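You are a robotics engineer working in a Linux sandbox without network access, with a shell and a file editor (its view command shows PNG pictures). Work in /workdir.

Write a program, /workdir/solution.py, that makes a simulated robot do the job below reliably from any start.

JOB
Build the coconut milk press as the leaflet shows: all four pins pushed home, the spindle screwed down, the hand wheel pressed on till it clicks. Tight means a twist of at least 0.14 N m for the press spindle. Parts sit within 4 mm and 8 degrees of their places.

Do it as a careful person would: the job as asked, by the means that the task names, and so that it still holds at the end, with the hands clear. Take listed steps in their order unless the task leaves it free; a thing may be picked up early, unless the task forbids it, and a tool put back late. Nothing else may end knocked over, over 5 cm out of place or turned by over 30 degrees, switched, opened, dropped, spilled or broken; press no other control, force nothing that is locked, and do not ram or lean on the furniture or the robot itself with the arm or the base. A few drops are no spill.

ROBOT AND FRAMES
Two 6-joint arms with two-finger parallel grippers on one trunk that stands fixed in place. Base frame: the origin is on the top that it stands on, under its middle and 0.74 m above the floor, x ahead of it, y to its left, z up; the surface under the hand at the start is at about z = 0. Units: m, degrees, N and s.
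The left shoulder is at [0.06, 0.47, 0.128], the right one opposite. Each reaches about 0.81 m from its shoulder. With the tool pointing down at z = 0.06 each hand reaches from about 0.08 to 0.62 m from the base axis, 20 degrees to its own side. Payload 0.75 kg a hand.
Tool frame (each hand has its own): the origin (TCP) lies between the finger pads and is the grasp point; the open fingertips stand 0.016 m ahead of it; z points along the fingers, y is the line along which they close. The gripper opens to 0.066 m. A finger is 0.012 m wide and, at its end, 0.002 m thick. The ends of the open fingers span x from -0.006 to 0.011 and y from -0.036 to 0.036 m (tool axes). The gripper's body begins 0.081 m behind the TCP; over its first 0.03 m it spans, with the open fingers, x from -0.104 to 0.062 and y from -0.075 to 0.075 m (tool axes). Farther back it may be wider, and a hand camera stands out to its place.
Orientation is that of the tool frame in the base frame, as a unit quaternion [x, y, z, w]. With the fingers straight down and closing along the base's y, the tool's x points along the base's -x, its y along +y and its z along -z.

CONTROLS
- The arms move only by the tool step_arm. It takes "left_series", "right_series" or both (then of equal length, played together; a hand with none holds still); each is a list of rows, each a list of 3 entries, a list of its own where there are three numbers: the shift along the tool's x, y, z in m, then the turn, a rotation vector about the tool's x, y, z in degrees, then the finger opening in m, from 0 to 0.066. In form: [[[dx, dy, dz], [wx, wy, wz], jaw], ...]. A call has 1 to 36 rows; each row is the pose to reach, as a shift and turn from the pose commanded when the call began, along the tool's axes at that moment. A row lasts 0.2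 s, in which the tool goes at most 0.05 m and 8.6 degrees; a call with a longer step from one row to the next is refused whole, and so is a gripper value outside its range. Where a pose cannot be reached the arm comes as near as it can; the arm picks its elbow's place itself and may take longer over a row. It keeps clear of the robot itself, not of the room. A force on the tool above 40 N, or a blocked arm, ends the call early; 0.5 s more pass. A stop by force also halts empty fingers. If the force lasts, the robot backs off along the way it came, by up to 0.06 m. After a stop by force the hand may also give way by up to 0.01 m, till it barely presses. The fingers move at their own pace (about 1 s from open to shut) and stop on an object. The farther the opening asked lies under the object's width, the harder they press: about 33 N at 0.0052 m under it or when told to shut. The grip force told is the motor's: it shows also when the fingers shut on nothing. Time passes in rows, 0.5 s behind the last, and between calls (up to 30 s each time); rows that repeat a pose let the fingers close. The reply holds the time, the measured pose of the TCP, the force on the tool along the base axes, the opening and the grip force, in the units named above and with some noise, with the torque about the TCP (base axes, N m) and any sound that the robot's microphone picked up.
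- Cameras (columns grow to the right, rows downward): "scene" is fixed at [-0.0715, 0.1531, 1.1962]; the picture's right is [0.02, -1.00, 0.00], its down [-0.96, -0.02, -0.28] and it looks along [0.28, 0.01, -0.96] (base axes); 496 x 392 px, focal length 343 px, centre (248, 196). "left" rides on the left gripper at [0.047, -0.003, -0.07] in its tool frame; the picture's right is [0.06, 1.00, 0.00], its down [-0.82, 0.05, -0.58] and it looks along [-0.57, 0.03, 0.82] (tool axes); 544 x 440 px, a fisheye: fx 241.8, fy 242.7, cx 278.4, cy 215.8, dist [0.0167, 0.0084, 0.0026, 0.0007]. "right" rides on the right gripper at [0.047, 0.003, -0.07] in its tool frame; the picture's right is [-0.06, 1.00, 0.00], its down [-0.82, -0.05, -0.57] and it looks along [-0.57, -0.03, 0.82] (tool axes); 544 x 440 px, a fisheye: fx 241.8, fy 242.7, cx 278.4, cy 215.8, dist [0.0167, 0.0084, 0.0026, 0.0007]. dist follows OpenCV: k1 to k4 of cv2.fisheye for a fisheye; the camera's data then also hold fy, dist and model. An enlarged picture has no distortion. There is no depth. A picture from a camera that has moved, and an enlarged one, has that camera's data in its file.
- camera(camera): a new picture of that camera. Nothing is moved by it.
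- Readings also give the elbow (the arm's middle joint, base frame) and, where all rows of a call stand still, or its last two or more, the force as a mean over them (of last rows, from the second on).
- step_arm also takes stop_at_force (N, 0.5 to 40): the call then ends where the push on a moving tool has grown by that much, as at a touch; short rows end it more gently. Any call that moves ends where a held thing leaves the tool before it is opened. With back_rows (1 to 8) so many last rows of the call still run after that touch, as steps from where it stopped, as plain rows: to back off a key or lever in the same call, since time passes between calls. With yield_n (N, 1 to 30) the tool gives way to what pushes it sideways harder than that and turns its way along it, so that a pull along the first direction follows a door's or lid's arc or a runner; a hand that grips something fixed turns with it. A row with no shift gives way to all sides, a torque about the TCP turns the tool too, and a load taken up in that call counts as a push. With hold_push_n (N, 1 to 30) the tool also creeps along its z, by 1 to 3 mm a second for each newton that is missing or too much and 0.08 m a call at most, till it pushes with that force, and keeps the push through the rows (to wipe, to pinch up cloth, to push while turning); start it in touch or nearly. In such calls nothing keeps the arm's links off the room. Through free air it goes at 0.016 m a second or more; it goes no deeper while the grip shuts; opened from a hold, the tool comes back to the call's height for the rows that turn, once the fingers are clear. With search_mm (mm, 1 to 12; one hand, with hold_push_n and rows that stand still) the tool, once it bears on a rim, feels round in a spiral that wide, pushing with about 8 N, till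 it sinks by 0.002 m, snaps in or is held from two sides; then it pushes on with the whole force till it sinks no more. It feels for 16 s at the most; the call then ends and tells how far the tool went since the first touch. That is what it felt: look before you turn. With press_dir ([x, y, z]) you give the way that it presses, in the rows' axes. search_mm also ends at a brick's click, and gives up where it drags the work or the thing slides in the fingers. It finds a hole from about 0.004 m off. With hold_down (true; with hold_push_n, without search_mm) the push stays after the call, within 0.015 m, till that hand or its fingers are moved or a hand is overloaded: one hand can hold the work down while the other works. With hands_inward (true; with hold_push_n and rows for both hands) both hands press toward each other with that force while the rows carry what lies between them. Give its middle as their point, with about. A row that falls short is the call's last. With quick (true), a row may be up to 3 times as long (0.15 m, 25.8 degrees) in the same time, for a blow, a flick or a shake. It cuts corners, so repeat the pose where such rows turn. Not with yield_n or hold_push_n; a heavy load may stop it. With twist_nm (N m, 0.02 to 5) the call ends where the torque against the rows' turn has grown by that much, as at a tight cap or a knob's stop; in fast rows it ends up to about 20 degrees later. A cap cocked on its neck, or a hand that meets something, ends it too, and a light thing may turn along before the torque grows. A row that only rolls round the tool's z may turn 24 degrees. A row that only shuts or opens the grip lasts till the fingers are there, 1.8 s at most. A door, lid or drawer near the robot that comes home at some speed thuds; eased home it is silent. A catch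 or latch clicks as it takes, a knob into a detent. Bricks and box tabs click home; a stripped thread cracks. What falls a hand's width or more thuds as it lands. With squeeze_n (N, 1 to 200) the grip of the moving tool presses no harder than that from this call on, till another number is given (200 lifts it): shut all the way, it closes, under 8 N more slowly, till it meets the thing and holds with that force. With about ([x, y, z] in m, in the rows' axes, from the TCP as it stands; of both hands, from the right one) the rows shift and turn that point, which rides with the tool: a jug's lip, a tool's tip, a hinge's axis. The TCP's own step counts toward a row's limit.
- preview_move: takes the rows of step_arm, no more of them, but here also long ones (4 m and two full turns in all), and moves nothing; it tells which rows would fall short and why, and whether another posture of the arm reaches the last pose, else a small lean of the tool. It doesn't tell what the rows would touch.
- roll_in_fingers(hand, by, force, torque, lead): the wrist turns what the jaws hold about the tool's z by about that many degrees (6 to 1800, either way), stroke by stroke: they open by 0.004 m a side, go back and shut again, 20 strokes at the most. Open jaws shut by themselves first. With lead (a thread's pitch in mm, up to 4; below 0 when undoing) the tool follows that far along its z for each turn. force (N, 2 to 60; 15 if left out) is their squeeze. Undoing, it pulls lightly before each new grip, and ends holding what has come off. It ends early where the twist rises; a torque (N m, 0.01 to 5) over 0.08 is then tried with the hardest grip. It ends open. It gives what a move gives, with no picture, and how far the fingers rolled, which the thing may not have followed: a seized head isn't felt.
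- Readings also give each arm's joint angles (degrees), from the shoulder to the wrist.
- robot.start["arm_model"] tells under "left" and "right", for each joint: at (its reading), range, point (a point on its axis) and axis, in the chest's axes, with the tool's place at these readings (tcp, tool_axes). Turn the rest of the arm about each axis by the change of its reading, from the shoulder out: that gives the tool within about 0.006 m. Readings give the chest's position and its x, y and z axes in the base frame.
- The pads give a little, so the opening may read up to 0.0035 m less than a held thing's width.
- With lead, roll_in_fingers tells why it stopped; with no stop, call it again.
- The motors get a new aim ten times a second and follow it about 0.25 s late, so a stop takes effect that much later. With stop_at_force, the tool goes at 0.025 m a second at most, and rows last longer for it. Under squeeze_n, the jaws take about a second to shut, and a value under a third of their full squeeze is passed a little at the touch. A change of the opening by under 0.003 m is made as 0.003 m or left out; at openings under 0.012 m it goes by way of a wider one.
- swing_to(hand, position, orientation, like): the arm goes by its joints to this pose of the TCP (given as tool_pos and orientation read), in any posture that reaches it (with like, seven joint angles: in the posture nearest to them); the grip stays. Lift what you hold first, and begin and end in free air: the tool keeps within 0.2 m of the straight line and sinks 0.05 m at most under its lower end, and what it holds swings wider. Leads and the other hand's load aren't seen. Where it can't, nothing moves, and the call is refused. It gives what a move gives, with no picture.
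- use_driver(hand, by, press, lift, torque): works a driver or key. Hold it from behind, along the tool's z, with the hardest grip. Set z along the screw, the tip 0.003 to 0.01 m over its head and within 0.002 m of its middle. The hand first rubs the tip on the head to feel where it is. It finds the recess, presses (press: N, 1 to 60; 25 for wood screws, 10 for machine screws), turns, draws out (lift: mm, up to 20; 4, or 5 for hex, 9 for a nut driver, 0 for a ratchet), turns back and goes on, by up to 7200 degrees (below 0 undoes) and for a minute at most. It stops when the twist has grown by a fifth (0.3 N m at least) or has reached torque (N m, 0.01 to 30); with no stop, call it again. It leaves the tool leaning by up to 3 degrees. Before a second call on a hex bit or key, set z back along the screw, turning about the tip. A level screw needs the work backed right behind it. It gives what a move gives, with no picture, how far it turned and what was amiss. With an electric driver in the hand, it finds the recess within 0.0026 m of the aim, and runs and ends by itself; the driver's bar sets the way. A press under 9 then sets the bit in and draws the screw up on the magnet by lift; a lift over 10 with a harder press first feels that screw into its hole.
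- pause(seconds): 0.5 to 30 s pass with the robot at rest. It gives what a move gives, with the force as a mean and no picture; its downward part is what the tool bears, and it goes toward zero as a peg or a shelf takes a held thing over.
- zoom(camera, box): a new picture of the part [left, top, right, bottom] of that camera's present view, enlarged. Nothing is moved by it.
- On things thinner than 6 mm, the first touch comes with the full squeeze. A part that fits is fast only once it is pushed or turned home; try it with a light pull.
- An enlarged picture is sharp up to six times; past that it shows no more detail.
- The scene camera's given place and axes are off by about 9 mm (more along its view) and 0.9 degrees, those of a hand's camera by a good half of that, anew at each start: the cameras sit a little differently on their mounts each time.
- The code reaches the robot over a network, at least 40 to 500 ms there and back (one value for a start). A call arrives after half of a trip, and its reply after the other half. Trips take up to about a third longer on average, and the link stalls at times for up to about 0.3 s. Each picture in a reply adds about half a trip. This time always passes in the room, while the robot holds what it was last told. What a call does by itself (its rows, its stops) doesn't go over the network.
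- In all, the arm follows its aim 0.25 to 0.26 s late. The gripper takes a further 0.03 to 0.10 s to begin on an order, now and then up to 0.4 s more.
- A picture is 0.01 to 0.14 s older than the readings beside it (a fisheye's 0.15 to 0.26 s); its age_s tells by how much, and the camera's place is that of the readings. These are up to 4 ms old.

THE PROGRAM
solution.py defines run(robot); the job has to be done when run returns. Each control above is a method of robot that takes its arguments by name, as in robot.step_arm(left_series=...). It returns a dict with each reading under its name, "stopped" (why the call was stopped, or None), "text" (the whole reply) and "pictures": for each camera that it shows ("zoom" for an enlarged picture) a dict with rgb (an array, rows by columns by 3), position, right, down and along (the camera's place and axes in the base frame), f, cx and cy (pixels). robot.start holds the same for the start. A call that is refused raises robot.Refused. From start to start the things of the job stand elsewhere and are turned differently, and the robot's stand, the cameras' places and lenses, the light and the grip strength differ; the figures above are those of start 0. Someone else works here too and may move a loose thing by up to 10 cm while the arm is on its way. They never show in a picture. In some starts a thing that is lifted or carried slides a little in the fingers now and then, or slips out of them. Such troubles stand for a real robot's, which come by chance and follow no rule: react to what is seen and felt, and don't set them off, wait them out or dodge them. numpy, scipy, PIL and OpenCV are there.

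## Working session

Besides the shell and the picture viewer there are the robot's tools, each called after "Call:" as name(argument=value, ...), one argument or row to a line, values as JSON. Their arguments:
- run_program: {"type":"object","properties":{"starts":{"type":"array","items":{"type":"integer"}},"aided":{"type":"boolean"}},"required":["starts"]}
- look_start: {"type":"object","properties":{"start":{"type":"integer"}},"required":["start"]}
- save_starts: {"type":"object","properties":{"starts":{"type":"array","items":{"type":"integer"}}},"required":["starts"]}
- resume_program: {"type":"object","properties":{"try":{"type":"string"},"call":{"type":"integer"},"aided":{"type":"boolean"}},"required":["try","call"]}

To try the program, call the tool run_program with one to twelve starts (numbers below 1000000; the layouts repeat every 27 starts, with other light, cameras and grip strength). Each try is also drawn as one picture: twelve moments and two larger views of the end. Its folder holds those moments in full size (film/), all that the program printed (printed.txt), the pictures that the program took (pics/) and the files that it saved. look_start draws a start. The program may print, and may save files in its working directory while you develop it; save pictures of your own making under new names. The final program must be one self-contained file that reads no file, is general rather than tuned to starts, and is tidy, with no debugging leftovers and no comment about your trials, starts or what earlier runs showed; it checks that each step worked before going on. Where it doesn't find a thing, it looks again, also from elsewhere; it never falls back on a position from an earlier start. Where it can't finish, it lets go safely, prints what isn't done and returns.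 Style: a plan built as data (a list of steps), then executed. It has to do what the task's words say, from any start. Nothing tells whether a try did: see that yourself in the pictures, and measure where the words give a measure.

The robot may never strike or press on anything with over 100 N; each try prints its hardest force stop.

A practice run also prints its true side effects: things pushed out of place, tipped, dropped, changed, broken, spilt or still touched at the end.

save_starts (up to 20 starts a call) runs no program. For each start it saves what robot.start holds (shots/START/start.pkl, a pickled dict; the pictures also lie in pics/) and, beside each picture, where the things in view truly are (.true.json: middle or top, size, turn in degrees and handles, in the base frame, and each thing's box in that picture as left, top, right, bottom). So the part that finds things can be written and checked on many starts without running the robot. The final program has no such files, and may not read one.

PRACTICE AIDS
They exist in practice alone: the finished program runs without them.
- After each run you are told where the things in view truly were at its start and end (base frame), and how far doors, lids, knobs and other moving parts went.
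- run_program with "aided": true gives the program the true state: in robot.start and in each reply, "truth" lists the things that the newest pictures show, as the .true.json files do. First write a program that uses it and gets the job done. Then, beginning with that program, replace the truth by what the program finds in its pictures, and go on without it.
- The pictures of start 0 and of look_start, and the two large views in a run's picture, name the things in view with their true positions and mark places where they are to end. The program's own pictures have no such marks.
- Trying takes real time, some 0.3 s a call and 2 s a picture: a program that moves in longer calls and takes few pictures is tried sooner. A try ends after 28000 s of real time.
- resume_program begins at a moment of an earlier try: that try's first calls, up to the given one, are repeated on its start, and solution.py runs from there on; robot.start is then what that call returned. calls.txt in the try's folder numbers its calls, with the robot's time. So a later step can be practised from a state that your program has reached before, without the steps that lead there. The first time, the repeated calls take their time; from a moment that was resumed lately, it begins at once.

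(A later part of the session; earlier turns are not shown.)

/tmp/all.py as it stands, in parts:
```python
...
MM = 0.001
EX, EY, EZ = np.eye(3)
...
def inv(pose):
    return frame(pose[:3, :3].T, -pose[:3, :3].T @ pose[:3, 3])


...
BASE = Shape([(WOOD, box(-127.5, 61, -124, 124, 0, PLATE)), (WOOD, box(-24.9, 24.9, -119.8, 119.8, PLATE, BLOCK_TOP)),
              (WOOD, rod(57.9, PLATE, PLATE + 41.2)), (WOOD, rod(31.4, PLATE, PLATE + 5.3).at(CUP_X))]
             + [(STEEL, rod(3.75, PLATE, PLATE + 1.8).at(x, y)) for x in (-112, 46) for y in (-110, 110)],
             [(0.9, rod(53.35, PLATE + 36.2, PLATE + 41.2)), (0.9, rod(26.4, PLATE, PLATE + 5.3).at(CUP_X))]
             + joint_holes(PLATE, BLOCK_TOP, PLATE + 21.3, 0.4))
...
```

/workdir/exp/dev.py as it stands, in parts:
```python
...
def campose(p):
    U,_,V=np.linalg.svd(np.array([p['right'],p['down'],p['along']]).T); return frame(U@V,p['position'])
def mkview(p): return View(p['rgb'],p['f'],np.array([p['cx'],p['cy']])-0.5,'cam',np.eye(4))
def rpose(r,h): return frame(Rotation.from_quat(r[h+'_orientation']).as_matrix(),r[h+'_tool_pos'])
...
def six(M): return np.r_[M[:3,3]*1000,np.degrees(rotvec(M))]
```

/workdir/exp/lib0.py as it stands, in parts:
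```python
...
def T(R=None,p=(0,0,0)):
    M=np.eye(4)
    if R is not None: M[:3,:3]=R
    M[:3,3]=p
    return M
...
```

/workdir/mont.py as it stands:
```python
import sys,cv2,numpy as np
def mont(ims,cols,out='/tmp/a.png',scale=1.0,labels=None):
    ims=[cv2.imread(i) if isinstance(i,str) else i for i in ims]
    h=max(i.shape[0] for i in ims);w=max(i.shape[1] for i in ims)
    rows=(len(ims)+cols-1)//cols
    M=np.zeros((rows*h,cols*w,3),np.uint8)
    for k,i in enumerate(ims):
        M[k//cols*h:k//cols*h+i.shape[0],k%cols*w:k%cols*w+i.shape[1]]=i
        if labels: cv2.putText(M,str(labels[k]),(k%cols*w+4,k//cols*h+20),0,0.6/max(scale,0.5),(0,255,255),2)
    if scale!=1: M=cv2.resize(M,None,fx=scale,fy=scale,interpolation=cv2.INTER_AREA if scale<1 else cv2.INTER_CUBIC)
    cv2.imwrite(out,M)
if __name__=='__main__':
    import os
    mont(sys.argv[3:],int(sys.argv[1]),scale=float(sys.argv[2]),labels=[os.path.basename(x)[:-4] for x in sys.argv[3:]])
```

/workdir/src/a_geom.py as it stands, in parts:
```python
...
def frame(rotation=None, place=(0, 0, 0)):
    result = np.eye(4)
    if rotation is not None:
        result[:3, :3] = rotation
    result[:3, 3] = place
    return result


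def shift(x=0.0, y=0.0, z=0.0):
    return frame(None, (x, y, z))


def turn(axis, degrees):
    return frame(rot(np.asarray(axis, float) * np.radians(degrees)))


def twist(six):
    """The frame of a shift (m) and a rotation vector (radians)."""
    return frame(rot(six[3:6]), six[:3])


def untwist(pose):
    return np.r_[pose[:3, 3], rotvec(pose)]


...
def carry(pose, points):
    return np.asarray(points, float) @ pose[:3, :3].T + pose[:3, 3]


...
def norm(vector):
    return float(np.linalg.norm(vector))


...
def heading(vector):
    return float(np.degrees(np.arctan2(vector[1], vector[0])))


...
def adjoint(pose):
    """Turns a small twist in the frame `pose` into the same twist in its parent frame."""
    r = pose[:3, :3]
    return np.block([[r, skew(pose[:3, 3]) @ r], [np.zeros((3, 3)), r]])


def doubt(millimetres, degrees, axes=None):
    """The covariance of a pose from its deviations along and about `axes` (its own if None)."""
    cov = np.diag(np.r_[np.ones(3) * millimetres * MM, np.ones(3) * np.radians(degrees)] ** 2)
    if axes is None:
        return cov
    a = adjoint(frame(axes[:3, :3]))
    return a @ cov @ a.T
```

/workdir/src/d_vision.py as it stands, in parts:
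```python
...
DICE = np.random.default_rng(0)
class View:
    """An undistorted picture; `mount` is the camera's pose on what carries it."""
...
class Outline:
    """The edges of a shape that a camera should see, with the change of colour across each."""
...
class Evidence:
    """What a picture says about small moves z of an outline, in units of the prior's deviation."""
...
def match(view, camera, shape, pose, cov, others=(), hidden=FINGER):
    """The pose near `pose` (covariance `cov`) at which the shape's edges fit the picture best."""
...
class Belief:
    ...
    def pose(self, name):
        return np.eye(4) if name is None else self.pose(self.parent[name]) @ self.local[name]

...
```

```bash
cd /workdir && cat src/d_vision.py exp/dev.py exp/lib0.py exp/e3.py
```

```text
# ---------------------------------------------------------------- matching shapes to pictures

OPPONENT = np.array([[0.45, 0.45, 0.45], [0.95, -0.95, 0], [0.45, 0.45, -0.9]], np.float32)
DICE = np.random.default_rng(0)


class View:
    """An undistorted picture; `mount` is the camera's pose on what carries it."""

    def __init__(self, rgb, focal, centre, carrier, mount):
        self.rgb, self.focal, self.centre = rgb, focal, np.asarray(centre, float)
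        self.carrier, self.mount = carrier, mount
        self.size = np.array(rgb.shape[1::-1])
        smooth = cv2.GaussianBlur(rgb.astype(np.float32), (0, 0), 0.8)
        self.image = smooth @ OPPONENT.T

    def project(self, points):
        return points[..., :2] / np.maximum(points[..., 2:], 1e-3) * self.focal + self.centre

    def rays(self, pixels):
        return unit(np.c_[(pixels - self.centre) / self.focal, np.ones(len(pixels))])

    def holds(self, pixels, border=3):
        return ((pixels > border) & (pixels < self.size - 1 - border)).all(-1)

    def slopes(self, pixels, normals, reach):
        """The colour's slope across each edge, from -reach to reach pixels off it."""
        steps = np.arange(-reach - 1, reach + 2, dtype=np.float32)
        total = 0
        for side in (-2.0, -0.7, 0.7, 2.0):
            line = (pixels + side * normals[:, ::-1] * (-1, 1))[:, None] + normals[:, None] * steps[:, None]
            total = total + cv2.remap(self.image, line.astype(np.float32), None, cv2.INTER_LINEAR,
                                      borderMode=cv2.BORDER_REPLICATE)
        return (total[:, 2:] - total[:, :-2]) / 8


class Outline:
    """The edges of a shape that a camera should see, with the change of colour across each."""

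    def __init__(self, view, camera, shape, pose, others, spacing=4.0, hidden=ROBOT):
        self.view, self.seen = view, inv(camera) @ pose
        points, tangents = shape.edges(inv(self.seen)[:3, 3])
        local = carry(self.seen, points)
        pixels = view.project(local)
        way = view.project(local + 1e-5 * tangents @ self.seen[:3, :3].T) - pixels
        scale = view.focal / np.maximum(local[:, 2], 1e-3)
        keep = (local[:, 2] > 0.02) & view.holds(pixels) & (np.linalg.norm(way, axis=1) > 2e-6 * scale)
        i = np.flatnonzero(keep)
        eye, bodies = camera[:3, 3], [(shape, pose)] + list(others)
        depth = render(eye, unit(local[i]) @ camera[:3, :3].T, bodies, -0.25 * MM)[0]
        i = i[depth > np.linalg.norm(local[i], axis=1) - 0.2 * MM]
        slant = np.round(np.arctan2(way[i, 1], way[i, 0]) % np.pi * 4 / np.pi) % 4
        cells = np.c_[np.floor(pixels[i] / spacing), slant] @ (1, 4096, 4096 ** 2)
        i = i[np.unique(cells, return_index=True)[1]]
        normals = unit(way[i])[:, ::-1] * (-1, 1)
        off = normals * np.maximum(1.5, 0.5 * MM * scale[i])[:, None]
        rays = view.rays(np.vstack([pixels[i] - off, pixels[i] + off])) @ camera[:3, :3].T
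        _, material, colour = render(eye, rays, bodies)
        material, colour = material.reshape(2, -1), colour.reshape(2, -1, 3)
        keep = (material < hidden).all(0) & (material != TABLE).any(0)
        self.points, self.pixels, self.normals = points[i][keep], pixels[i][keep], normals[keep]
        self.scale, self.material = scale[i][keep], material[:, keep]
        change = (colour[1] - colour[0])[keep] @ OPPONENT.T
        contrast = np.linalg.norm(change, axis=1)
        self.signed = contrast > 22
        self.change = unit(np.nan_to_num(change))
        self.weight = np.where(self.signed, 1.0, np.where(np.isnan(contrast), 0.6, 0.25))

    def jacobian(self):
        """Pixels across each edge for a small twist of the shape."""
        local = carry(self.seen, self.points)
        pull = np.c_[self.normals, -(self.normals * local[:, :2]).sum(1) / local[:, 2]] * self.scale[:, None]
        pull = pull @ self.seen[:3, :3]
        return np.c_[pull, np.cross(self.points, pull)]

    def candidates(self, reach, most=5):
        """Offsets and merits of the picture's edges that could be each of these."""
        slope = self.view.slopes(self.pixels, self.normals, reach + 1)
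        size = np.linalg.norm(slope, axis=2)
        agree = (slope * self.change[:, None]).sum(2) / (size + 1e-6)
        merit = size ** 2 / (size ** 2 + 14) * np.where(self.signed[:, None], np.clip(0.2 + 1.1 * agree, 0.05, 1), 0.85)
        before, middle, after = size[:, :-2], size[:, 1:-1], size[:, 2:]
        merit = np.where((middle >= before) & (middle > after) & (middle > 1.6), merit[:, 1:-1], 0)
        offset = np.arange(-reach, reach + 1) + np.clip(0.5 * (before - after) / (before - 2 * middle + after - 1e-9), -1, 1)
        best = np.argsort(-merit, axis=1)[:, :most]
        return np.take_along_axis(offset, best, 1), np.take_along_axis(merit, best, 1)


class Evidence:
    """What a picture says about small moves z of an outline, in units of the prior's deviation."""

    def __init__(self, outline, root, reach, least=0.2 * MM):
        self.jacobian = outline.jacobian() @ root
        self.offset, self.merit = outline.candidates(reach, 3 + reach // 5)
        self.weight = outline.weight
        self.width = np.maximum(0.7, least * outline.scale)

    def nearest(self, z, blur):
        miss = self.offset[None] - (z @ self.jacobian.T)[..., None]
        fit = self.merit * np.exp(-0.5 * (miss / (blur * self.width[:, None])) ** 2)
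        best = fit.argmax(2)[..., None]
        return np.take_along_axis(miss, best, 2)[..., 0], np.take_along_axis(fit, best, 2)[..., 0]

    def quality(self, z, blur=1.0):
        return self.nearest(z, blur)[1] @ self.weight / self.weight.sum()

    def guesses(self, count):
        """Moves that each explain a few edges drawn at random."""
        rows = np.arange(count)
        z, cov = np.zeros((count, 6)), np.tile(np.eye(6), (count, 1, 1))
        odds = self.weight * self.merit[:, 0] + 1e-6
        for _ in range(9):
            drawn = DICE.choice(len(odds), (count, 5), p=odds / odds.sum())
            spread = np.einsum('hki,hij,hkj->hk', self.jacobian[drawn], cov, self.jacobian[drawn])
            pick = spread.argmax(1)
            i = drawn[rows, pick]
            variance = spread[rows, pick] + (1.5 * self.width[i]) ** 2
            miss = self.offset[i] - (z * self.jacobian[i]).sum(1, keepdims=True)
            chance = self.merit[i] * np.exp(-0.25 * miss ** 2 / variance[:, None])
            k = (chance * DICE.exponential(size=chance.shape) ** 2).argmax(1)
            gain = np.einsum('hij,hj->hi', cov, self.jacobian[i]) / variance[:, None]
            gain *= chance[rows, k, None] > 0.03
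            z += gain * miss[rows, k, None]
            cov -= gain[:, :, None] * gain[:, None] * variance[:, None, None]
        return z

    def polish(self, z, home, blurs):
        """Reweighted least squares from each move; also the information at the end."""
        for blur in blurs:
            miss, fit = self.nearest(z, blur)
            weight = fit * self.weight / (blur * self.width) ** 2 * 0.5
            information = np.einsum('hn,ni,nj->hij', weight, self.jacobian, self.jacobian, optimize=True)
            z = z + np.linalg.solve(information + np.eye(6), ((weight * miss) @ self.jacobian + home - z)[..., None])[..., 0]
        return z, information


class Match:
    def __init__(self, pose, information=np.zeros((6, 6)), quality=0.0, weight=0.0, surprise=0.0):
        self.pose, self.information = pose, information
        self.quality, self.weight, self.surprise = quality, weight, surprise


def match(view, camera, shape, pose, cov, others=(), hidden=FINGER):
    """The pose near `pose` (covariance `cov`) at which the shape's edges fit the picture best."""
    root = np.linalg.cholesky(cov + 1e-14 * np.eye(6))
    whiten = np.linalg.inv(root)
    outline = Outline(view, camera, shape, pose, others, 5.0, hidden)
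    if outline.weight.sum() < 12:
        return Match(pose)
    spread = np.percentile(np.linalg.norm(outline.jacobian() @ root, axis=1), 90)
    evidence = Evidence(outline, root, int(np.clip(3 * spread + 2, 4, 45)))
    worth = 0.25 * min(outline.weight.sum(), 400)
    blur = float(np.clip(spread / 6, 1.3, 2.5))
    z = np.vstack([np.zeros(6), evidence.guesses(int(np.clip(40 * spread, 60, 400)))])
    z = z[np.argsort((z * z).sum(1) / 2 - worth * evidence.quality(z, 1.5 * blur))[:24]]
    z = evidence.polish(z, 0, (2 * blur, 1.5 * blur, blur, blur))[0]
    cost = (z * z).sum(1) / 2 - worth * evidence.quality(z, blur)
    starts = []
    for k in np.argsort(cost):
        distinct = all(np.percentile(np.abs(evidence.jacobian @ (z[k] - s)), 85) > 2.5 for s in starts)
        if distinct and len(starts) < 3 and cost[k] < cost.min() + 0.12 * worth:
            starts.append(z[k])
    results = [Match(pose)]
    for start in starts:
        found = pose @ twist(root @ start)
        for reach, blurs in ((6, (3, 2.5, 2, 1.5, 1.2)), (3, (1.5, 1.2, 1, 1))):
            outline = Outline(view, camera, shape, found, others, 4.0, hidden)
            if outline.weight.sum() < 12:
                break
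            evidence = Evidence(outline, root, reach)
            step, information = evidence.polish(np.zeros((1, 6)), whiten @ untwist(inv(found) @ pose), blurs)
            found = found @ twist(root @ step[0])
        else:
            results.append(Match(found, whiten.T @ information[0] @ whiten, float(evidence.quality(step)[0]),
                                 float(outline.weight.sum()), norm(whiten @ untwist(inv(pose) @ found))))
    return max(results, key=lambda m: worth * m.quality - m.surprise ** 2 / 2)


class Belief:
    """Frames that hang from one another, with one joint covariance."""

    def __init__(self):
        self.local, self.parent, self.index, self.cov = {}, {}, {}, np.zeros((0, 0))

    def add(self, name, pose, cov, parent=None):
        size = len(self.cov)
        self.local[name], self.parent[name], self.index[name] = pose, parent, slice(size, size + 6)
        self.cov = np.block([[self.cov, np.zeros((size, 6))], [np.zeros((6, size)), cov]])

    def pose(self, name):
        return np.eye(4) if name is None else self.pose(self.parent[name]) @ self.local[name]

    def jacobian(self, name):
        result = np.zeros((6, len(self.cov)))
        if name is not None:
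            result = adjoint(inv(self.local[name])) @ self.jacobian(self.parent[name])
            result[:, self.index[name]] += np.eye(6)
        return result

    def between(self, name, other):
        """How the twist of one frame, seen from another, follows the joint state."""
        return self.jacobian(name) - adjoint(inv(self.pose(name)) @ self.pose(other)) @ self.jacobian(other)

    def observe(self, view, name, shape, others, least=0.4):
        """Matches the shape at frame `name` in the view and, if it fits, takes the result in."""
        link, pose = self.between(name, view.carrier), self.pose(name)
        cov = link @ self.cov @ link.T + doubt(0.03, 0.01)
        found = match(view, self.pose(view.carrier) @ view.mount, shape, pose, cov, others)
        if found.quality >= least and found.surprise < 6:
            gain = self.cov @ link.T @ np.linalg.inv(cov)
            step = gain @ untwist(inv(pose) @ found.pose)
            after = np.linalg.inv(np.linalg.inv(cov) + found.information)
            self.cov = self.cov - gain @ (cov - after) @ gain.T
            for key, part in self.index.items():
                self.local[key] = self.local[key] @ twist(step[part])
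        else:
            found.weight = 0.0
        return found
import os
os.environ.setdefault('OMP_NUM_THREADS','1'); os.environ.setdefault('OPENBLAS_NUM_THREADS','1')
import glob,sys,pickle,time,json
sys.path.insert(0,'/workdir')
import mont
exec(compile(''.join(open(f).read() for f in sorted(glob.glob('/workdir/src/[a-y]_*.py'))),'/tmp/all.py','exec'))
open('/tmp/all.py','w').write(''.join(open(f).read() for f in sorted(glob.glob('/workdir/src/[a-y]_*.py'))))
np.set_printoptions(suppress=True,linewidth=170,precision=2)
def campose(p):
    U,_,V=np.linalg.svd(np.array([p['right'],p['down'],p['along']]).T); return frame(U@V,p['position'])
def mkview(p): return View(p['rgb'],p['f'],np.array([p['cx'],p['cy']])-0.5,'cam',np.eye(4))
def rpose(r,h): return frame(Rotation.from_quat(r[h+'_orientation']).as_matrix(),r[h+'_tool_pos'])
def draw(view,camera,shape,pose,others=(),im=None,col=(0,0,255),hidden=FINGER):
    if im is None: im=view.rgb[:,:,::-1].copy()
    o=Outline(view,camera,shape,pose,others,3.0,hidden)
    for a in o.pixels: cv2.circle(im,tuple(np.round(a*16).astype(int)),10,col,-1,cv2.LINE_AA,4)
    return im
def six(M): return np.r_[M[:3,3]*1000,np.degrees(rotvec(M))]
import numpy as np, time, pickle, cv2
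from scipy.spatial.transform import Rotation as Rot
def T(R=None,p=(0,0,0)):
    M=np.eye(4)
    if R is not None: M[:3,:3]=R
    M[:3,3]=p
    return M
def rv(v): return Rot.from_rotvec(v).as_matrix()
def Rz(a): return rv([0,0,np.radians(a)])
def Ry(a): return rv([0,np.radians(a),0])
def Rx(a): return rv([np.radians(a),0,0])
DOWN=np.diag([-1.,1,-1])
def ori(yaw,tilt=0,roll=0): return Rz(yaw)@Ry(-tilt)@DOWN@Rz(roll)
def pose(r,h): return T(Rot.from_quat(r[h+'_orientation']).as_matrix(),r[h+'_tool_pos'])
def campose(p): return T(np.array([p['right'],p['down'],p['along']]).T,p['position'])
def fish(p,xy):
    xy=np.asarray(xy,float); r=np.hypot(*xy.T)+1e-12; t=np.arctan(r); k=p['dist']
    d=t*(1+k[0]*t**2+k[1]*t**4+k[2]*t**6+k[3]*t**8)
    return xy*(d/r)[...,None]*[p['f'],p['fy']]+[p['cx'],p['cy']]
class Bot:
    def __init__(s,robot):
        s.r=robot; s.last=robot.start; s.log=[]; s.cam={c:robot.start['pictures'][c] for c in robot.start.get('pictures',{})}
        s.mount={h:np.linalg.inv(pose(robot.start,h))@campose(s.cam[h]) for h in('left','right') if h in s.cam}
        s.cmd={h:pose(robot.start,h) for h in('left','right')}; s.jaw={h:0.066 for h in s.cmd}
    def swing(s,h,M):
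        try: s.last=s.r.swing_to(hand=h,position=list(map(float,M[:3,3])),orientation=list(map(float,Rot.from_matrix(M[:3,:3]).as_quat())))
        except s.r.Refused as e:
            print('refused',e); return False
        s.cmd[h]=M.copy(); return True
    def rows(s,h,Ms,jaw=None,**kw):
        if jaw is not None: s.jaw[h]=jaw
        I=np.linalg.inv(s.cmd[h]); rows=[]
        for M in Ms:
            D=I@M; rows.append([list(map(float,D[:3,3])),list(map(float,Rot.from_matrix(D[:3,:3]).as_rotvec(degrees=True))),s.jaw[h]])
        s.last=s.r.step_arm(**{h+'_series':rows},**kw); s.cmd[h]=Ms[-1].copy()
        if s.last['stopped']: print('STOP',s.last['stopped'])
        return s.last
    def line(s,h,M,step=0.03,jaw=None,hold=0,**kw):
        A=s.cmd[h]; d=M[:3,3]-A[:3,3]; w=Rot.from_matrix(A[:3,:3].T@M[:3,:3]).as_rotvec()
        n=int(max(1,np.ceil(np.linalg.norm(d)/step),np.ceil(np.degrees(np.linalg.norm(w))/7)))
        Ms=[T(A[:3,:3]@rv(w*i/n),A[:3,3]+d*i/n) for i in range(1,n+1)]+[M]*hold
        for i in range(0,len(Ms),20): r=s.rows(h,Ms[i:i+20],jaw,**kw)
        return r
    def window(s,h,c,half,tag=''):
        c=np.asarray(c,float); a=fish(s.cam[h],c+np.array([[-half,0],[half,0],[0,-half],[0,half]]))
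        box=[max(0,a[0,0]),max(0,a[2,1]),min(544,a[1,0]),min(440,a[3,1])]
        return s.zoom(h,box,tag)
    def zoom(s,h,box,tag=''):
        p=s.r.zoom(camera=h,box=[int(round(b)) for b in box])['pictures']['zoom']
        s.log.append(dict(tag=tag,cam=h,pic=p,read={k:v for k,v in s.last.items() if k not in('pictures','text')})); return p
    def at(s,h,P,rad,tag=''):
        C=campose(s.cam[h]) if h=='scene' else pose(s.last,h)@s.mount[h]
        q=C[:3,:3].T@(np.asarray(P)-C[:3,3])
        if h=='scene':
            p=s.cam[h]; u=q[:2]/q[2]*p['f']+[p['cx'],p['cy']]; w=rad/q[2]*p['f']
            return s.zoom(h,[max(0,u[0]-w*1.265),max(0,u[1]-w),min(496,u[0]+w*1.265),min(392,u[1]+w)],tag)
        return s.window(h,q[:2]/q[2],rad/q[2],tag)
    def pause(s,t=0.5):
        s.last=s.r.pause(seconds=t); return s.last
    def save(s,n): pickle.dump(s.log,open(n,'wb'))
SG={'left':-1,'right':1}
def fk(h,q):
    s=SG[h]; R1=Rz(s*q[0]); p=np.array([0.06,-0.47*s,0.128])+R1@Ry(q[1])@[0.05955,0,0.3]
    R=R1@Ry(q[1]+q[2]); p=p+R[:,2]*0.3; R=R@Rz(s*q[3])@Ry(q[4])@Rz(s*q[5])
    return T(R,p+R[:,2]*0.1998)
def joints(r,h): return np.delete(np.array(r[h+'_joint angles']),2)
def ik(h,M,near=None):
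    s=SG[h]; w=M[:3,3]-0.1998*M[:3,2]-[0.06,-0.47*s,0.128]; a=np.hypot(0.05955,0.3); d=np.linalg.norm(w)
    q1=np.degrees(np.arctan2(w[1],w[0])); e=np.arctan2(np.hypot(w[0],w[1]),w[2])
    u=np.degrees(e-np.arccos((a*a+d*d-0.09)/(2*a*d))); f=np.degrees(e+np.arccos((0.09+d*d-a*a)/(0.6*d)))
    q2=u-np.degrees(np.arctan2(0.05955,0.3)); W=(Rz(q1)@Ry(f)).T@M[:3,:3]
    return np.array([s*q1,q2,f-q2,s*np.degrees(np.arctan2(W[1,2],W[0,2])),np.degrees(np.arccos(W[2,2])),s*np.degrees(np.arctan2(W[2,1],-W[2,0]))])
def run(robot):
    b=Bot(robot)
    H=[t for t in robot.start['truth'] if t['name']=='steel spindle']
    B=np.array([0.33,0.08+(H[0]['centre'][1]+0.545 if H else 0),0.03])
    b.swing('left',T(ori(70),[0.2,0.75,0.3])); b.swing('right',T(ori(-40),[0.3,-0.6,0.3]))
    b.at('scene',B,0.14,'base')
    rng=np.random.default_rng(1)
    for h in('left','right'):
        s=SG[h]; sh=np.array([0.06,-0.47*s,0.128])
        b.swing(h,T(ori(s*60,0),[0.18,-0.2*s,0.25]))
        for w in(0.066,0.044,0.022,0.004):
            b.rows(h,[b.cmd[h]],jaw=w); b.pause(1)
            b.zoom(h,[100,40,456,400],'fingers')
            for sg in(-1,1): b.at(h,(pose(b.last,h)@[0.002,sg*w/2,0.008,1])[:3],0.022,'tip')
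        b.rows(h,[b.cmd[h]],jaw=0.066)
        n=0
        while n<16:
            az=np.degrees(np.arctan2(*(B-sh)[1::-1]))
            R=ori(az+rng.uniform(-50,50),rng.uniform(-10,60),rng.uniform(-130,130)*(rng.random()<.6)); C=T(R)@b.mount[h]
            d=C[:3,2]-rng.uniform(0.2,0.5)*C[:3,1]; d/=np.linalg.norm(d)
            p=B-rng.uniform(0.25,0.42)*d-C[:3,3]
            with np.errstate(invalid='ignore'): q=ik(h,T(R,p))
            if p[2]<0.235 or p[0]>0.38 or p[0]<0.12 or not np.isfinite(q).all() or q[2]<30 or q[2]>150 or abs(q[3])>80 or q[4]>118 or q[4]<15 or abs(q[5])>160 or d[2]>-0.45: continue
            if not b.swing(h,T(R,p)): continue
            b.pause(1.5); b.at(h,B,0.16,'base'); n+=1
            r=b.last; print(h,(ik(h,b.cmd[h])-ik(h,pose(r,h))).round(2)); b.log[-1]['cmd']=b.cmd[h]
        b.swing(h,T(ori(0),[0.3,-0.47*s,0.3]))
    b.log.append(dict(tag='start',start=robot.start))
    b.save('log.pkl')
```

View /workdir/start0/pics/000_scene.png

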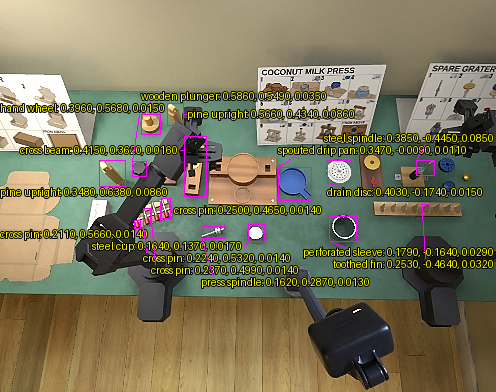

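```bash
cd /workdir && cat > /tmp/t.py <<'E'
import sys; sys.path.insert(0,'/workdir/exp')
exec(open('/workdir/exp/dev.py').read())
L=pickle.load(open('data/cal0.pkl','rb'))
ims=[e['pic']['rgb'][:,:,::-1] for e in L[1:13]]
mont.mont(ims,3,'/tmp/a.png',0.75)
print([ (e['tag'],round(e['pic']['f'])) for e in L[:14]])
E
python3 /tmp/t.py; cat mont.py
```

```text
[('base', 1722), ('fingers', 237), ('tip', 1026), ('tip', 1059), ('fingers', 237), ('tip', 1055), ('tip', 1063), ('fingers', 237), ('tip', 1068), ('tip', 1085), ('fingers', 237), ('tip', 1076), ('tip', 1075), ('base', 447)]
import sys,cv2,numpy as np
def mont(ims,cols,out='/tmp/a.png',scale=1.0,labels=None):
    ims=[cv2.imread(i) if isinstance(i,str) else i for i in ims]
    h=max(i.shape[0] for i in ims);w=max(i.shape[1] for i in ims)
    rows=(len(ims)+cols-1)//cols
    M=np.zeros((rows*h,cols*w,3),np.uint8)
    for k,i in enumerate(ims):
        M[k//cols*h:k//cols*h+i.shape[0],k%cols*w:k%cols*w+i.shape[1]]=i
        if labels: cv2.putText(M,str(labels[k]),(k%cols*w+4,k//cols*h+20),0,0.6/max(scale,0.5),(0,255,255),2)
    if scale!=1: M=cv2.resize(M,None,fx=scale,fy=scale,interpolation=cv2.INTER_AREA if scale<1 else cv2.INTER_CUBIC)
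    cv2.imwrite(out,M)
if __name__=='__main__':
    import os
    mont(sys.argv[3:],int(sys.argv[1]),scale=float(sys.argv[2]),labels=[os.path.basename(x)[:-4] for x in sys.argv[3:]])
```

View /tmp/a.png

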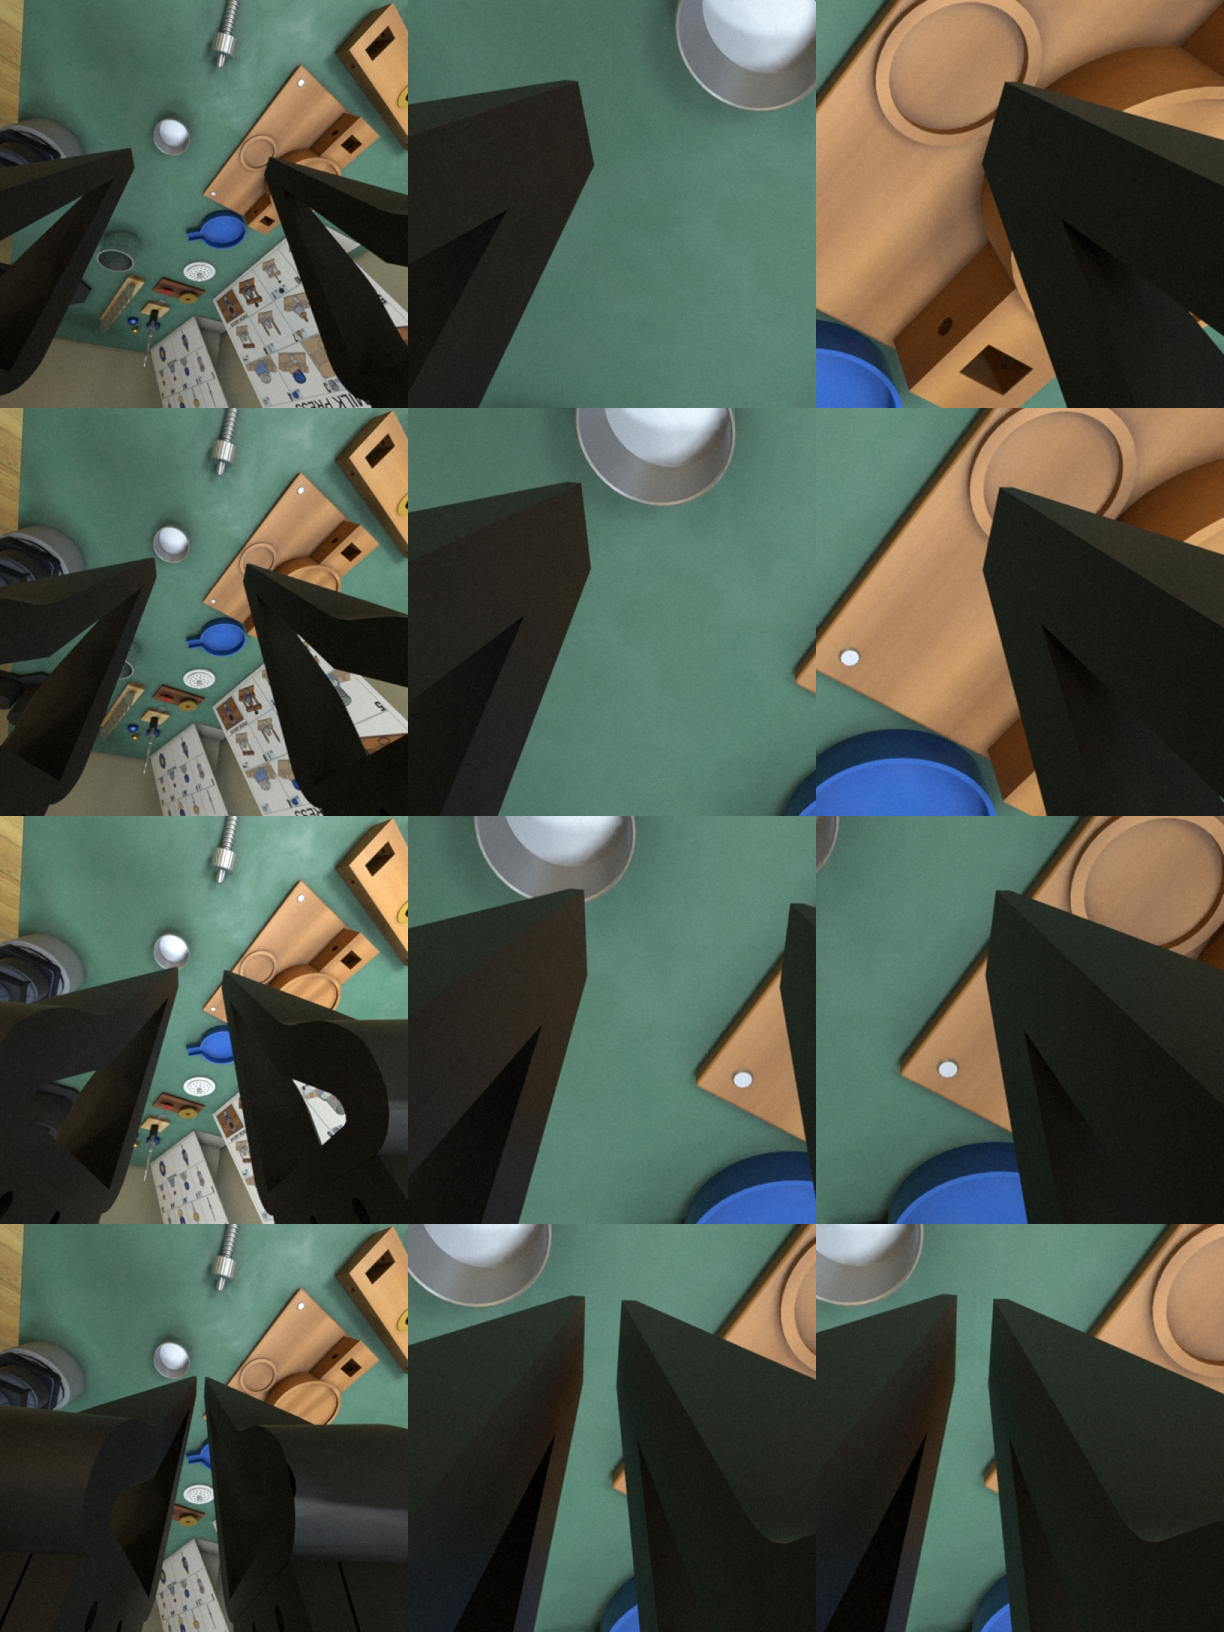

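```bash
cd /workdir && python3 - <<'E'
s=open('src/d_vision.py').read()
s=s.replace('''    def project(self, points):
        return points[..., :2]''','''    def halved(self):
        if self.half is None:
            rgb = cv2.resize(self.rgb[:self.size[1] // 2 * 2, :self.size[0] // 2 * 2], None, fx=0.5, fy=0.5,
                             interpolation=cv2.INTER_AREA)
            self.half = View(rgb, self.focal / 2, (self.centre - 0.5) / 2, self.carrier, self.mount)
        return self.half

    def project(self, points):
        return points[..., :2]''')
s=s.replace('''        self.size = np.array(rgb.shape[1::-1])
''','''        self.size, self.half = np.array(rgb.shape[1::-1]), None
''')
s=s.replace('''    evidence = Evidence(outline, root, int(np.clip(3 * spread + 2, 4, 45)))
''','''    levels = [view]
    while spread > 14 and len(outline.pixels) > 110 and len(levels) < 4:
        levels.insert(0, levels[0].halved())
        outline, spread = Outline(levels[0], camera, shape, pose, others, 4.0, hidden), spread / 2
    evidence = Evidence(outline, root, int(np.clip(3 * spread + 2, 4, 45)))
''')
s=s.replace('''        for reach, blurs in ((6, (3, 2.5, 2, 1.5, 1.2)), (3, (1.5, 1.2, 1, 1))):
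            outline = Outline(view, camera, shape, found, others, 4.0, hidden)
''','''        for level, reach in [(level, 6) for level in levels] + [(view, 3)]:
            blurs = (3, 2.5, 2, 1.5, 1.2) if reach > 3 else (1.5, 1.2, 1, 1)
            outline = Outline(level, camera, shape, found, others, 4.0, hidden)
''')
open('src/d_vision.py','w').write(s)
E
cat > exp/cal_a.py <<'E'
exec(open('/workdir/exp/dev.py').read())
out={}
for S in (0,1,5,8):
    L=pickle.load(open(f'data/cal{S}.pkl','rb'))
    st=L[-1]['start']
    H=[t for t in st['truth'] if t['name']=='steel spindle']
    B=shift(0.35,0.08+(H[0]['centre'][1]+0.545 if H else 0),0)
    v=mkview(L[0]['pic']); C=campose(L[0]['pic'])
    best=max((match(v,C,BASE,B@shift(dx,dy),doubt(20,np.array([1,1,4]))) for dx in(-.02,.02) for dy in (-.02,.02)),key=lambda m:m.quality)
    print(S,'scene',six(best.pose),round(best.quality,2))
    B=best.pose.copy(); B[2,3]=0; B=frame(turn(EZ,heading(B[:3,0]))[:3,:3],B[:3,3])
    res=[dict(cam='scene',C=C,m=best)]
    for e in L[1:-1]:
        if e['tag']!='base': continue
        v=mkview(e['pic']); C=campose(e['pic'])
        A=adjoint(inv(B)@C); cov=A@doubt(10,2.5)@A.T+doubt(8,0.5)
        t=time.time()
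        m=match(v,C,BASE,B,cov)
        if m.quality<0.55:
            for k in range(6):
                m2=match(v,C,BASE,B@twist(np.linalg.cholesky(cov)@DICE.normal(size=6)),cov)
                if m2.quality>m.quality: m=m2
                if m.quality>0.55: break
        m=match(v,C,BASE,m.pose,doubt(3,1))
        print(e['cam'][0],six(inv(B)@m.pose),round(m.quality,2),int(m.weight),round(time.time()-t,2))
        res.append(dict(cam=e['cam'],C=C,m=m,read=e['read'],cmd=e['cmd']))
    out[S]=[{**r,'m':r['m'].__dict__} for r in res]
pickle.dump(out,open('data/calfit.pkl','wb'))
E
python3 exp/cal_a.py > /tmp/o.txt; head -66 /tmp/o.txt
```

```text
0 scene [371.79 181.18 -13.54   0.05   1.23   0.41] 0.77
l [ 9.55 14.7   0.67  0.48  1.31  0.88] 0.74 1141 0.22
l [18.06 10.94  7.72 -0.3   1.22  0.03] 0.75 974 0.19
l [13.72  7.74  6.95 -0.87  1.17 -0.15] 0.71 1218 0.23
l [16.66 13.37  5.66 -0.31  1.32  0.27] 0.74 1027 0.18
l [12.75 14.37  7.48  0.17  1.17  0.34] 0.78 1002 0.19
l [12.96 13.43  8.55  0.3   1.17  0.42] 0.79 981 0.19
l [ 9.22 17.58 -0.18  0.61  1.22  0.82] 0.74 1205 0.2
l [16.63 13.51  7.86 -0.03  1.22  0.34] 0.72 866 0.18
l [9.66 8.83 4.72 0.49 1.41 0.5 ] 0.71 996 0.18
l [13.21  5.2   4.63  0.65  1.41  0.46] 0.79 1114 0.2
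l [9.19 6.37 6.54 0.34 1.47 0.33] 0.8 955 0.18
l [ 9.37 10.97  4.54  0.08  1.28  0.26] 0.74 1094 0.19
l [11.16 14.96  0.89  0.77  1.03  0.94] 0.75 1062 0.17
l [11.34  9.6   5.1  -0.54  1.34  0.02] 0.75 1250 0.21
l [8.02 9.26 3.6  0.45 1.39 0.53] 0.74 1026 0.19
l [14.57 14.16  5.91 -0.21  1.26  0.25] 0.73 961 0.19
r [44.4  -5.59 -3.   -1.39 -1.98 -2.98] 0.77 1117 0.21
r [37.04  3.76 14.88  0.71 -2.78 -2.44] 0.71 1091 0.23
r [44.65 -2.53 -0.42 -1.29 -2.61 -3.55] 0.74 1119 0.3
r [34.17 -7.66 -8.72 -1.9  -1.48 -2.22] 0.73 1062 0.24
r [37.8   6.23 19.05  1.29 -2.77 -2.35] 0.72 1087 0.23
r [27.48 -3.8  -7.07 -1.49 -1.12 -1.55] 0.72 1093 0.18
r [37.13 10.56 10.94  0.53 -2.41 -1.86] 0.76 1195 0.26
r [32.04  4.5   8.25  0.31 -1.88 -1.89] 0.73 1143 0.19
r [38.16 -1.23  3.41 -0.61 -2.19 -2.21] 0.7 1120 0.2
r [41.06  0.92 13.42  0.29 -2.95 -2.88] 0.73 1163 0.25
r [39.09  2.2   3.59 -0.56 -2.14 -2.55] 0.76 1226 0.32
r [39.5   5.29  8.31  0.03 -2.44 -2.69] 0.77 1194 0.32
r [ 42.88  -7.42 -12.6   -2.51  -1.75  -3.06] 0.72 1104 0.27
r [46.23  1.12  8.5  -0.03 -2.76 -3.15] 0.76 1182 0.22
r [ 24.55 -14.55 -25.88  -3.83  -0.15  -1.81] 0.77 1086 0.25
r [41.54 -2.89 -0.87 -0.99 -2.1  -2.25] 0.74 1041 0.22
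1 scene [393.44  88.83  -1.04   0.15  -0.12  -0.08] 0.73
l [13.74 -9.34 10.01 -1.82 -2.72  3.44] 0.74 1069 0.19
l [ 19.9    9.3  -10.5    2.07  -0.78   4.81] 0.76 1126 0.25
l [25.09 -5.81  3.22 -0.26 -2.99  4.68] 0.78 913 0.19
l [ 16.63 -10.81  12.95  -2.25  -2.87   3.57] 0.75 1126 0.19
l [19.78 -2.68 -0.63  0.77 -3.6   4.56] 0.7 836 0.19
l [12.3  -2.24  5.67 -0.21 -3.32  4.22] 0.68 948 0.17
l [12.19 -3.8   3.27  0.02 -3.22  4.7 ] 0.79 902 0.18
l [17.77  1.02  3.88  0.2  -3.21  4.45] 0.81 1033 0.18
l [  9.6  -10.49  11.82  -2.39  -2.9    3.26] 0.74 1059 0.19
l [26.02  7.38 -3.09  1.12 -1.88  4.84] 0.77 1186 0.21
l [14.19 -6.73  6.28 -0.91 -3.16  4.36] 0.74 943 0.18
l [21.11 -2.63  1.29  0.3  -2.99  4.82] 0.71 949 0.19
l [ 12.22 -13.04  14.92  -2.56  -1.57   2.94] 0.71 1176 0.21
l [ 18.83 -12.24  13.59  -2.22  -3.04   3.08] 0.73 1064 0.2
l [17.97 -2.55  5.23 -0.58 -3.1   4.29] 0.83 1050 0.19
l [19.83  1.85 -5.86  1.31 -0.52  4.46] 0.74 1136 0.21
r [-1.43 11.18 13.91  3.08  0.05 -1.41] 0.8 1117 0.2
r [ 0.41 10.61 13.74  2.91  0.   -1.72] 0.79 1129 0.19
r [ 9.21  4.25 14.49  2.17 -0.66 -2.34] 0.66 1154 0.21
r [ 0.61  8.67 13.57  2.89 -0.12 -1.67] 0.77 1092 0.19
r [12.42 -2.94 14.92  1.73 -0.16 -2.77] 0.67 1072 0.18
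r [-0.41 10.84 12.53  3.08 -0.22 -1.44] 0.82 1050 0.18
r [10.08  6.54 12.51  1.72 -0.68 -2.62] 0.72 1128 0.25
r [ 6.93  4.16 12.67  2.25 -0.53 -2.46] 0.79 941 0.19
r [ 6.78  6.45 12.08  2.2  -0.62 -2.42] 0.78 1078 0.18
r [-6.52 12.69 13.21  3.31  0.57 -0.86] 0.75 1113 0.18
r [ 2.34 15.38 15.58  3.09 -0.31 -1.36] 0.77 1215 0.21
r [ 4.63  8.05 13.47  2.63 -0.51 -2.02] 0.71 1116 0.18
r [11.64 -4.37 15.51  1.81 -0.   -2.71] 0.69 1152 0.18
r [-0.88 12.68 13.68  3.23 -0.03 -1.18] 0.76 1147 0.2
r [ 0.27 12.27 19.88  3.07 -0.07 -1.04] 0.73 1231 0.21
r [-2.19  9.06 16.63  3.09  0.4  -1.32] 0.79 1171 0.19
```

```bash
cd /workdir && cat > exp/cal_b.py <<'E'
exec(open('/workdir/exp/dev.py').read())
from scipy.optimize import least_squares
D=pickle.load(open('data/calfit.pkl','rb'))
SG={'left':-1,'right':1}
def chain(h,q):
    s=SG[h]; F=[]
    M=shift(0.06,-0.47*s,0.128)@turn(EZ,s*q[0]); F.append((M,EZ*s))
    M=M@turn(EY,q[1]); F.append((M,EY))
    M=M@shift(0.05955,0,0.3)@turn(EY,q[2]); F.append((M,EY))
    M=M@shift(0,0,0.3)@turn(EZ,s*q[3]); F.append((M,EZ*s))
    M=M@turn(EY,q[4]); F.append((M,EY))
    M=M@turn(EZ,s*q[5]); F.append((M,EZ*s))
    return F,M@shift(0,0,0.1998)
def ik(h,M):
    s=SG[h]; w=M[:3,3]-0.1998*M[:3,2]-[0.06,-0.47*s,0.128]; a=np.hypot(0.05955,0.3); d=np.linalg.norm(w)
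    q1=np.degrees(np.arctan2(w[1],w[0])); e=np.arctan2(np.hypot(w[0],w[1]),w[2])
    u=np.degrees(e-np.arccos((a*a+d*d-0.09)/(2*a*d))); f=np.degrees(e+np.arccos((0.09+d*d-a*a)/(0.6*d)))
    q2=u-np.degrees(np.arctan2(0.05955,0.3)); W=(turn(EZ,q1)@turn(EY,f))[:3,:3].T@M[:3,:3]
    return np.array([s*q1,q2,f-q2,s*np.degrees(np.arctan2(W[1,2],W[0,2])),np.degrees(np.arccos(W[2,2])),s*np.degrees(np.arctan2(W[2,1],-W[2,0]))])
MASS=[(1,0.79,(0,0,0.2)),(2,0.32,(0,0,0.106)),(3,0.41,(0,0,-0.05)),(4,0.115,(0,0,0.047)),(5,0.85,(0.01,0,0.11))]
def grav(h,q):
    F,_=chain(h,q); t=np.zeros(6)
    for k,m,c in MASS:
        p=carry(F[k][0],c)
        for j in range(k+1): t[j]+=np.cross(p-F[j][0][:3,3],[0,0,-9.81*m])@(F[j][0][:3,:3]@F[j][1])
    return t
def prep(S):
    R=[]
    for r in D[S][1:]:
        h=r['cam']; R.append(dict(h=h,C=r['C'],mount=inv(rpose(r['read'],h))@r['C'],seen=inv(r['C'])@r['m']['pose'],info=r['m']['information'],cmd=ik(h,r['cmd']),qual=r['m']['quality']))
    for h in SG:
        Ms=[r['mount'] for r in R if r['h']==h]; M=Ms[0]@twist(np.mean([untwist(inv(Ms[0])@m) for m in Ms],0))
        prev=None
        for r in R:
            if r['h']==h:
                r['mount']=M; r['q']=ik(h,r['C']@inv(M)); r['g']=grav(h,r['q']); r['dir']=np.sign(r['q']-prev) if prev is not None else np.zeros(6); prev=r['q']
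                r['W']=np.linalg.cholesky(np.linalg.inv(np.linalg.inv(r['info'])+doubt(0.1,0.02))).T
    return [r for r in R if r['qual']>0.55]
def fit(S,use,verbose=True):
    R=prep(S); B0=D[S][0]['m']['pose']; B0=frame(turn(EZ,heading(B0[:3,0]))[:3,:3],[*B0[:2,3],0])
    spec={'off':(6,2.),'mount':(6,np.array([5,5,5,.6,.6,.6])),'comp':(6,1.),'sgn':(6,.5),'dir':(6,.3),'gain':(6,1.),'foot':(6,np.array([3,3,3,.5,.5,.5])),'len':(3,3.),'scale':(1,1.)}
    names=[(h,k) for h in SG for k in spec if k in use]
    sig=np.concatenate([[30,30,5]]+[np.ones(spec[k][0])*spec[k][1] for h,k in names])
    def un(z):
        x=z*sig; P={(h,k):np.zeros(spec[k][0]) for h in SG for k in spec}; i=3
        for n in names: P[n]=x[i:i+spec[n[1]][0]]; i+=spec[n[1]][0]
        return B0@shift(x[0]*MM,x[1]*MM)@turn(EZ,x[2]),P
    u6=np.array([MM]*3+[np.pi/180]*3)
    def raw(z):
        B,P=un(z); out=[]
        for r in R:
            h=r['h']; q=r['q']+P[h,'off']+P[h,'comp']*r['g']+P[h,'sgn']*np.tanh(r['g']/0.03)+P[h,'dir']*r['dir']+P[h,'gain']*r['q']/100
            F,M=chain(h,q); f=shift(0.06,-0.47*SG[h],0)
            M=M.copy(); M[:3,3]+=MM*(P[h,'len'][0]*F[1][0][:3,2]+P[h,'len'][1]*F[2][0][:3,2]+P[h,'len'][2]*F[1][0][:3,0])
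            C=f@twist(P[h,'foot']*u6)@inv(f)@M@r['mount']@twist(P[h,'mount']*u6)
            seen=r['seen'].copy(); seen[2,3]*=1+P[h,'scale'][0]/100
            out.append(untwist(inv(B)@C@seen))
        return np.array(out)
    z=least_squares(lambda z:np.r_[np.concatenate([r['W']@e for r,e in zip(R,raw(z))]),z],np.zeros(len(sig)),loss='soft_l1',f_scale=3).x
    B,P=un(z); e=raw(z)/u6
    print(S,use,'rms',np.sqrt((e**2).mean(0)),'B',six(B)[[0,1,5]])
    if verbose:
        for n in names: print('    ',n,P[n])
    return R,e
if __name__=='__main__':
    for S in D:
        fit(S,('off','mount'),False)
        fit(S,('off','mount','comp'),False)
        fit(S,('off','mount','comp','sgn'))
E
time python3 exp/cal_b.py
```

```text
0 ('off', 'mount') rms [0.29 0.27 0.32 0.12 0.09 0.07] B [397.78 184.45  -0.65]
0 ('off', 'mount', 'comp') rms [0.23 0.23 0.28 0.12 0.08 0.06] B [396.4  184.21  -0.62]
0 ('off', 'mount', 'comp', 'sgn') rms [0.23 0.23 0.28 0.12 0.08 0.06] B [396.41 184.25  -0.62]
     ('left', 'off') [ 0.48 -0.02  0.53 -0.89 -1.36 -1.02]
     ('left', 'mount') [ 2.72  2.04  8.84  0.01 -0.17 -0.04]
     ('left', 'comp') [-0.    0.01 -0.06  0.28  0.03 -0.02]
     ('left', 'sgn') [ 0.   -0.    0.03  0.01  0.   -0.03]
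     ('right', 'off') [-1.43 -0.53  0.48  3.61  1.24 -2.69]
     ('right', 'mount') [ 1.51 -2.1   2.27 -0.13  0.34 -0.06]
     ('right', 'comp') [-0.    0.02 -0.11  0.14  0.24 -0.09]
     ('right', 'sgn') [-0.   -0.03  0.03 -0.   -0.14  0.02]
1 ('off', 'mount') rms [0.29 0.35 0.35 0.18 0.17 0.06] B [390.52  83.96   0.05]
1 ('off', 'mount', 'comp') rms [0.28 0.28 0.28 0.15 0.18 0.05] B [388.35  84.17   0.15]
1 ('off', 'mount', 'comp', 'sgn') rms [0.28 0.27 0.27 0.15 0.18 0.04] B [388.17  84.23   0.16]
     ('left', 'off') [-0.74 -0.44  0.43  2.3   2.29 -4.02]
     ('left', 'mount') [ 0.52  1.4   1.13 -0.08 -0.46  0.05]
     ('left', 'comp') [-0.    0.04 -0.12  0.47  0.39 -0.31]
     ('left', 'sgn') [-0.   -0.03  0.03 -0.01 -0.02  0.07]
     ('right', 'off') [ 0.03 -0.07  0.77  0.04  2.17 -2.16]
     ('right', 'mount') [ 0.04 -2.78  3.43  0.02  0.03 -0.21]
     ('right', 'comp') [ 0.    0.01 -0.13  0.06  0.2   0.1 ]
     ('right', 'sgn') [ 0.   -0.    0.05  0.04  0.08  0.02]
5 ('off', 'mount') rms [0.24 0.34 0.39 0.09 0.16 0.04] B [395.78  83.32  -0.33]
5 ('off', 'mount', 'comp') rms [0.25 0.31 0.31 0.09 0.13 0.04] B [396.54  84.02  -0.29]
5 ('off', 'mount', 'comp', 'sgn') rms [0.23 0.3  0.31 0.09 0.13 0.04] B [396.55  83.92  -0.28]
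     ('left', 'off') [ 2.02  0.38  0.29 -4.25 -1.64 -1.03]
     ('left', 'mount') [ -1.8    3.16 -11.36   0.16  -0.16   0.03]
     ('left', 'comp') [-0.   -0.02 -0.05  0.3  -0.1   0.28]
     ('left', 'sgn') [ 0.    0.02  0.02 -0.03  0.02 -0.06]
     ('right', 'off') [ 0.66  0.17 -0.14 -2.6   0.11 -0.27]
     ('right', 'mount') [-5.99 -1.37 -5.45  0.39  0.63  0.49]
     ('right', 'comp') [ 0.   -0.01  0.02  0.22  0.25  0.02]
     ('right', 'sgn') [-0.    0.01 -0.01 -0.04  0.03  0.04]
8 ('off', 'mount') rms [0.21 0.29 0.36 0.11 0.17 0.07] B [387.74  85.36   0.37]
8 ('off', 'mount', 'comp') rms [0.2  0.24 0.3  0.09 0.13 0.05] B [389.98  85.29   0.35]
8 ('off', 'mount', 'comp', 'sgn') rms [0.2  0.24 0.3  0.09 0.13 0.05] B [390.09  85.14   0.34]
     ('left', 'off') [ 0.29  0.8   0.   -1.07  1.26 -2.94]
     ('left', 'mount') [ 2.15 -3.03  6.61 -0.13  0.26  0.45]
     ('left', 'comp') [-0.   -0.06 -0.05 -0.06 -0.03  0.19]
     ('left', 'sgn') [-0.    0.05  0.   -0.01  0.03 -0.04]
     ('right', 'off') [ 1.28  0.73 -0.29 -3.4   0.41  1.12]
     ('right', 'mount') [ 3.59  3.81  5.21 -0.37  0.03  0.09]
     ('right', 'comp') [-0.   -0.03 -0.01 -0.    0.13  0.15]
     ('right', 'sgn') [ 0.    0.05 -0.02 -0.01  0.27  0.02]
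real	1m1.274s
user	1m0.783s
sys	0m0.065s
```

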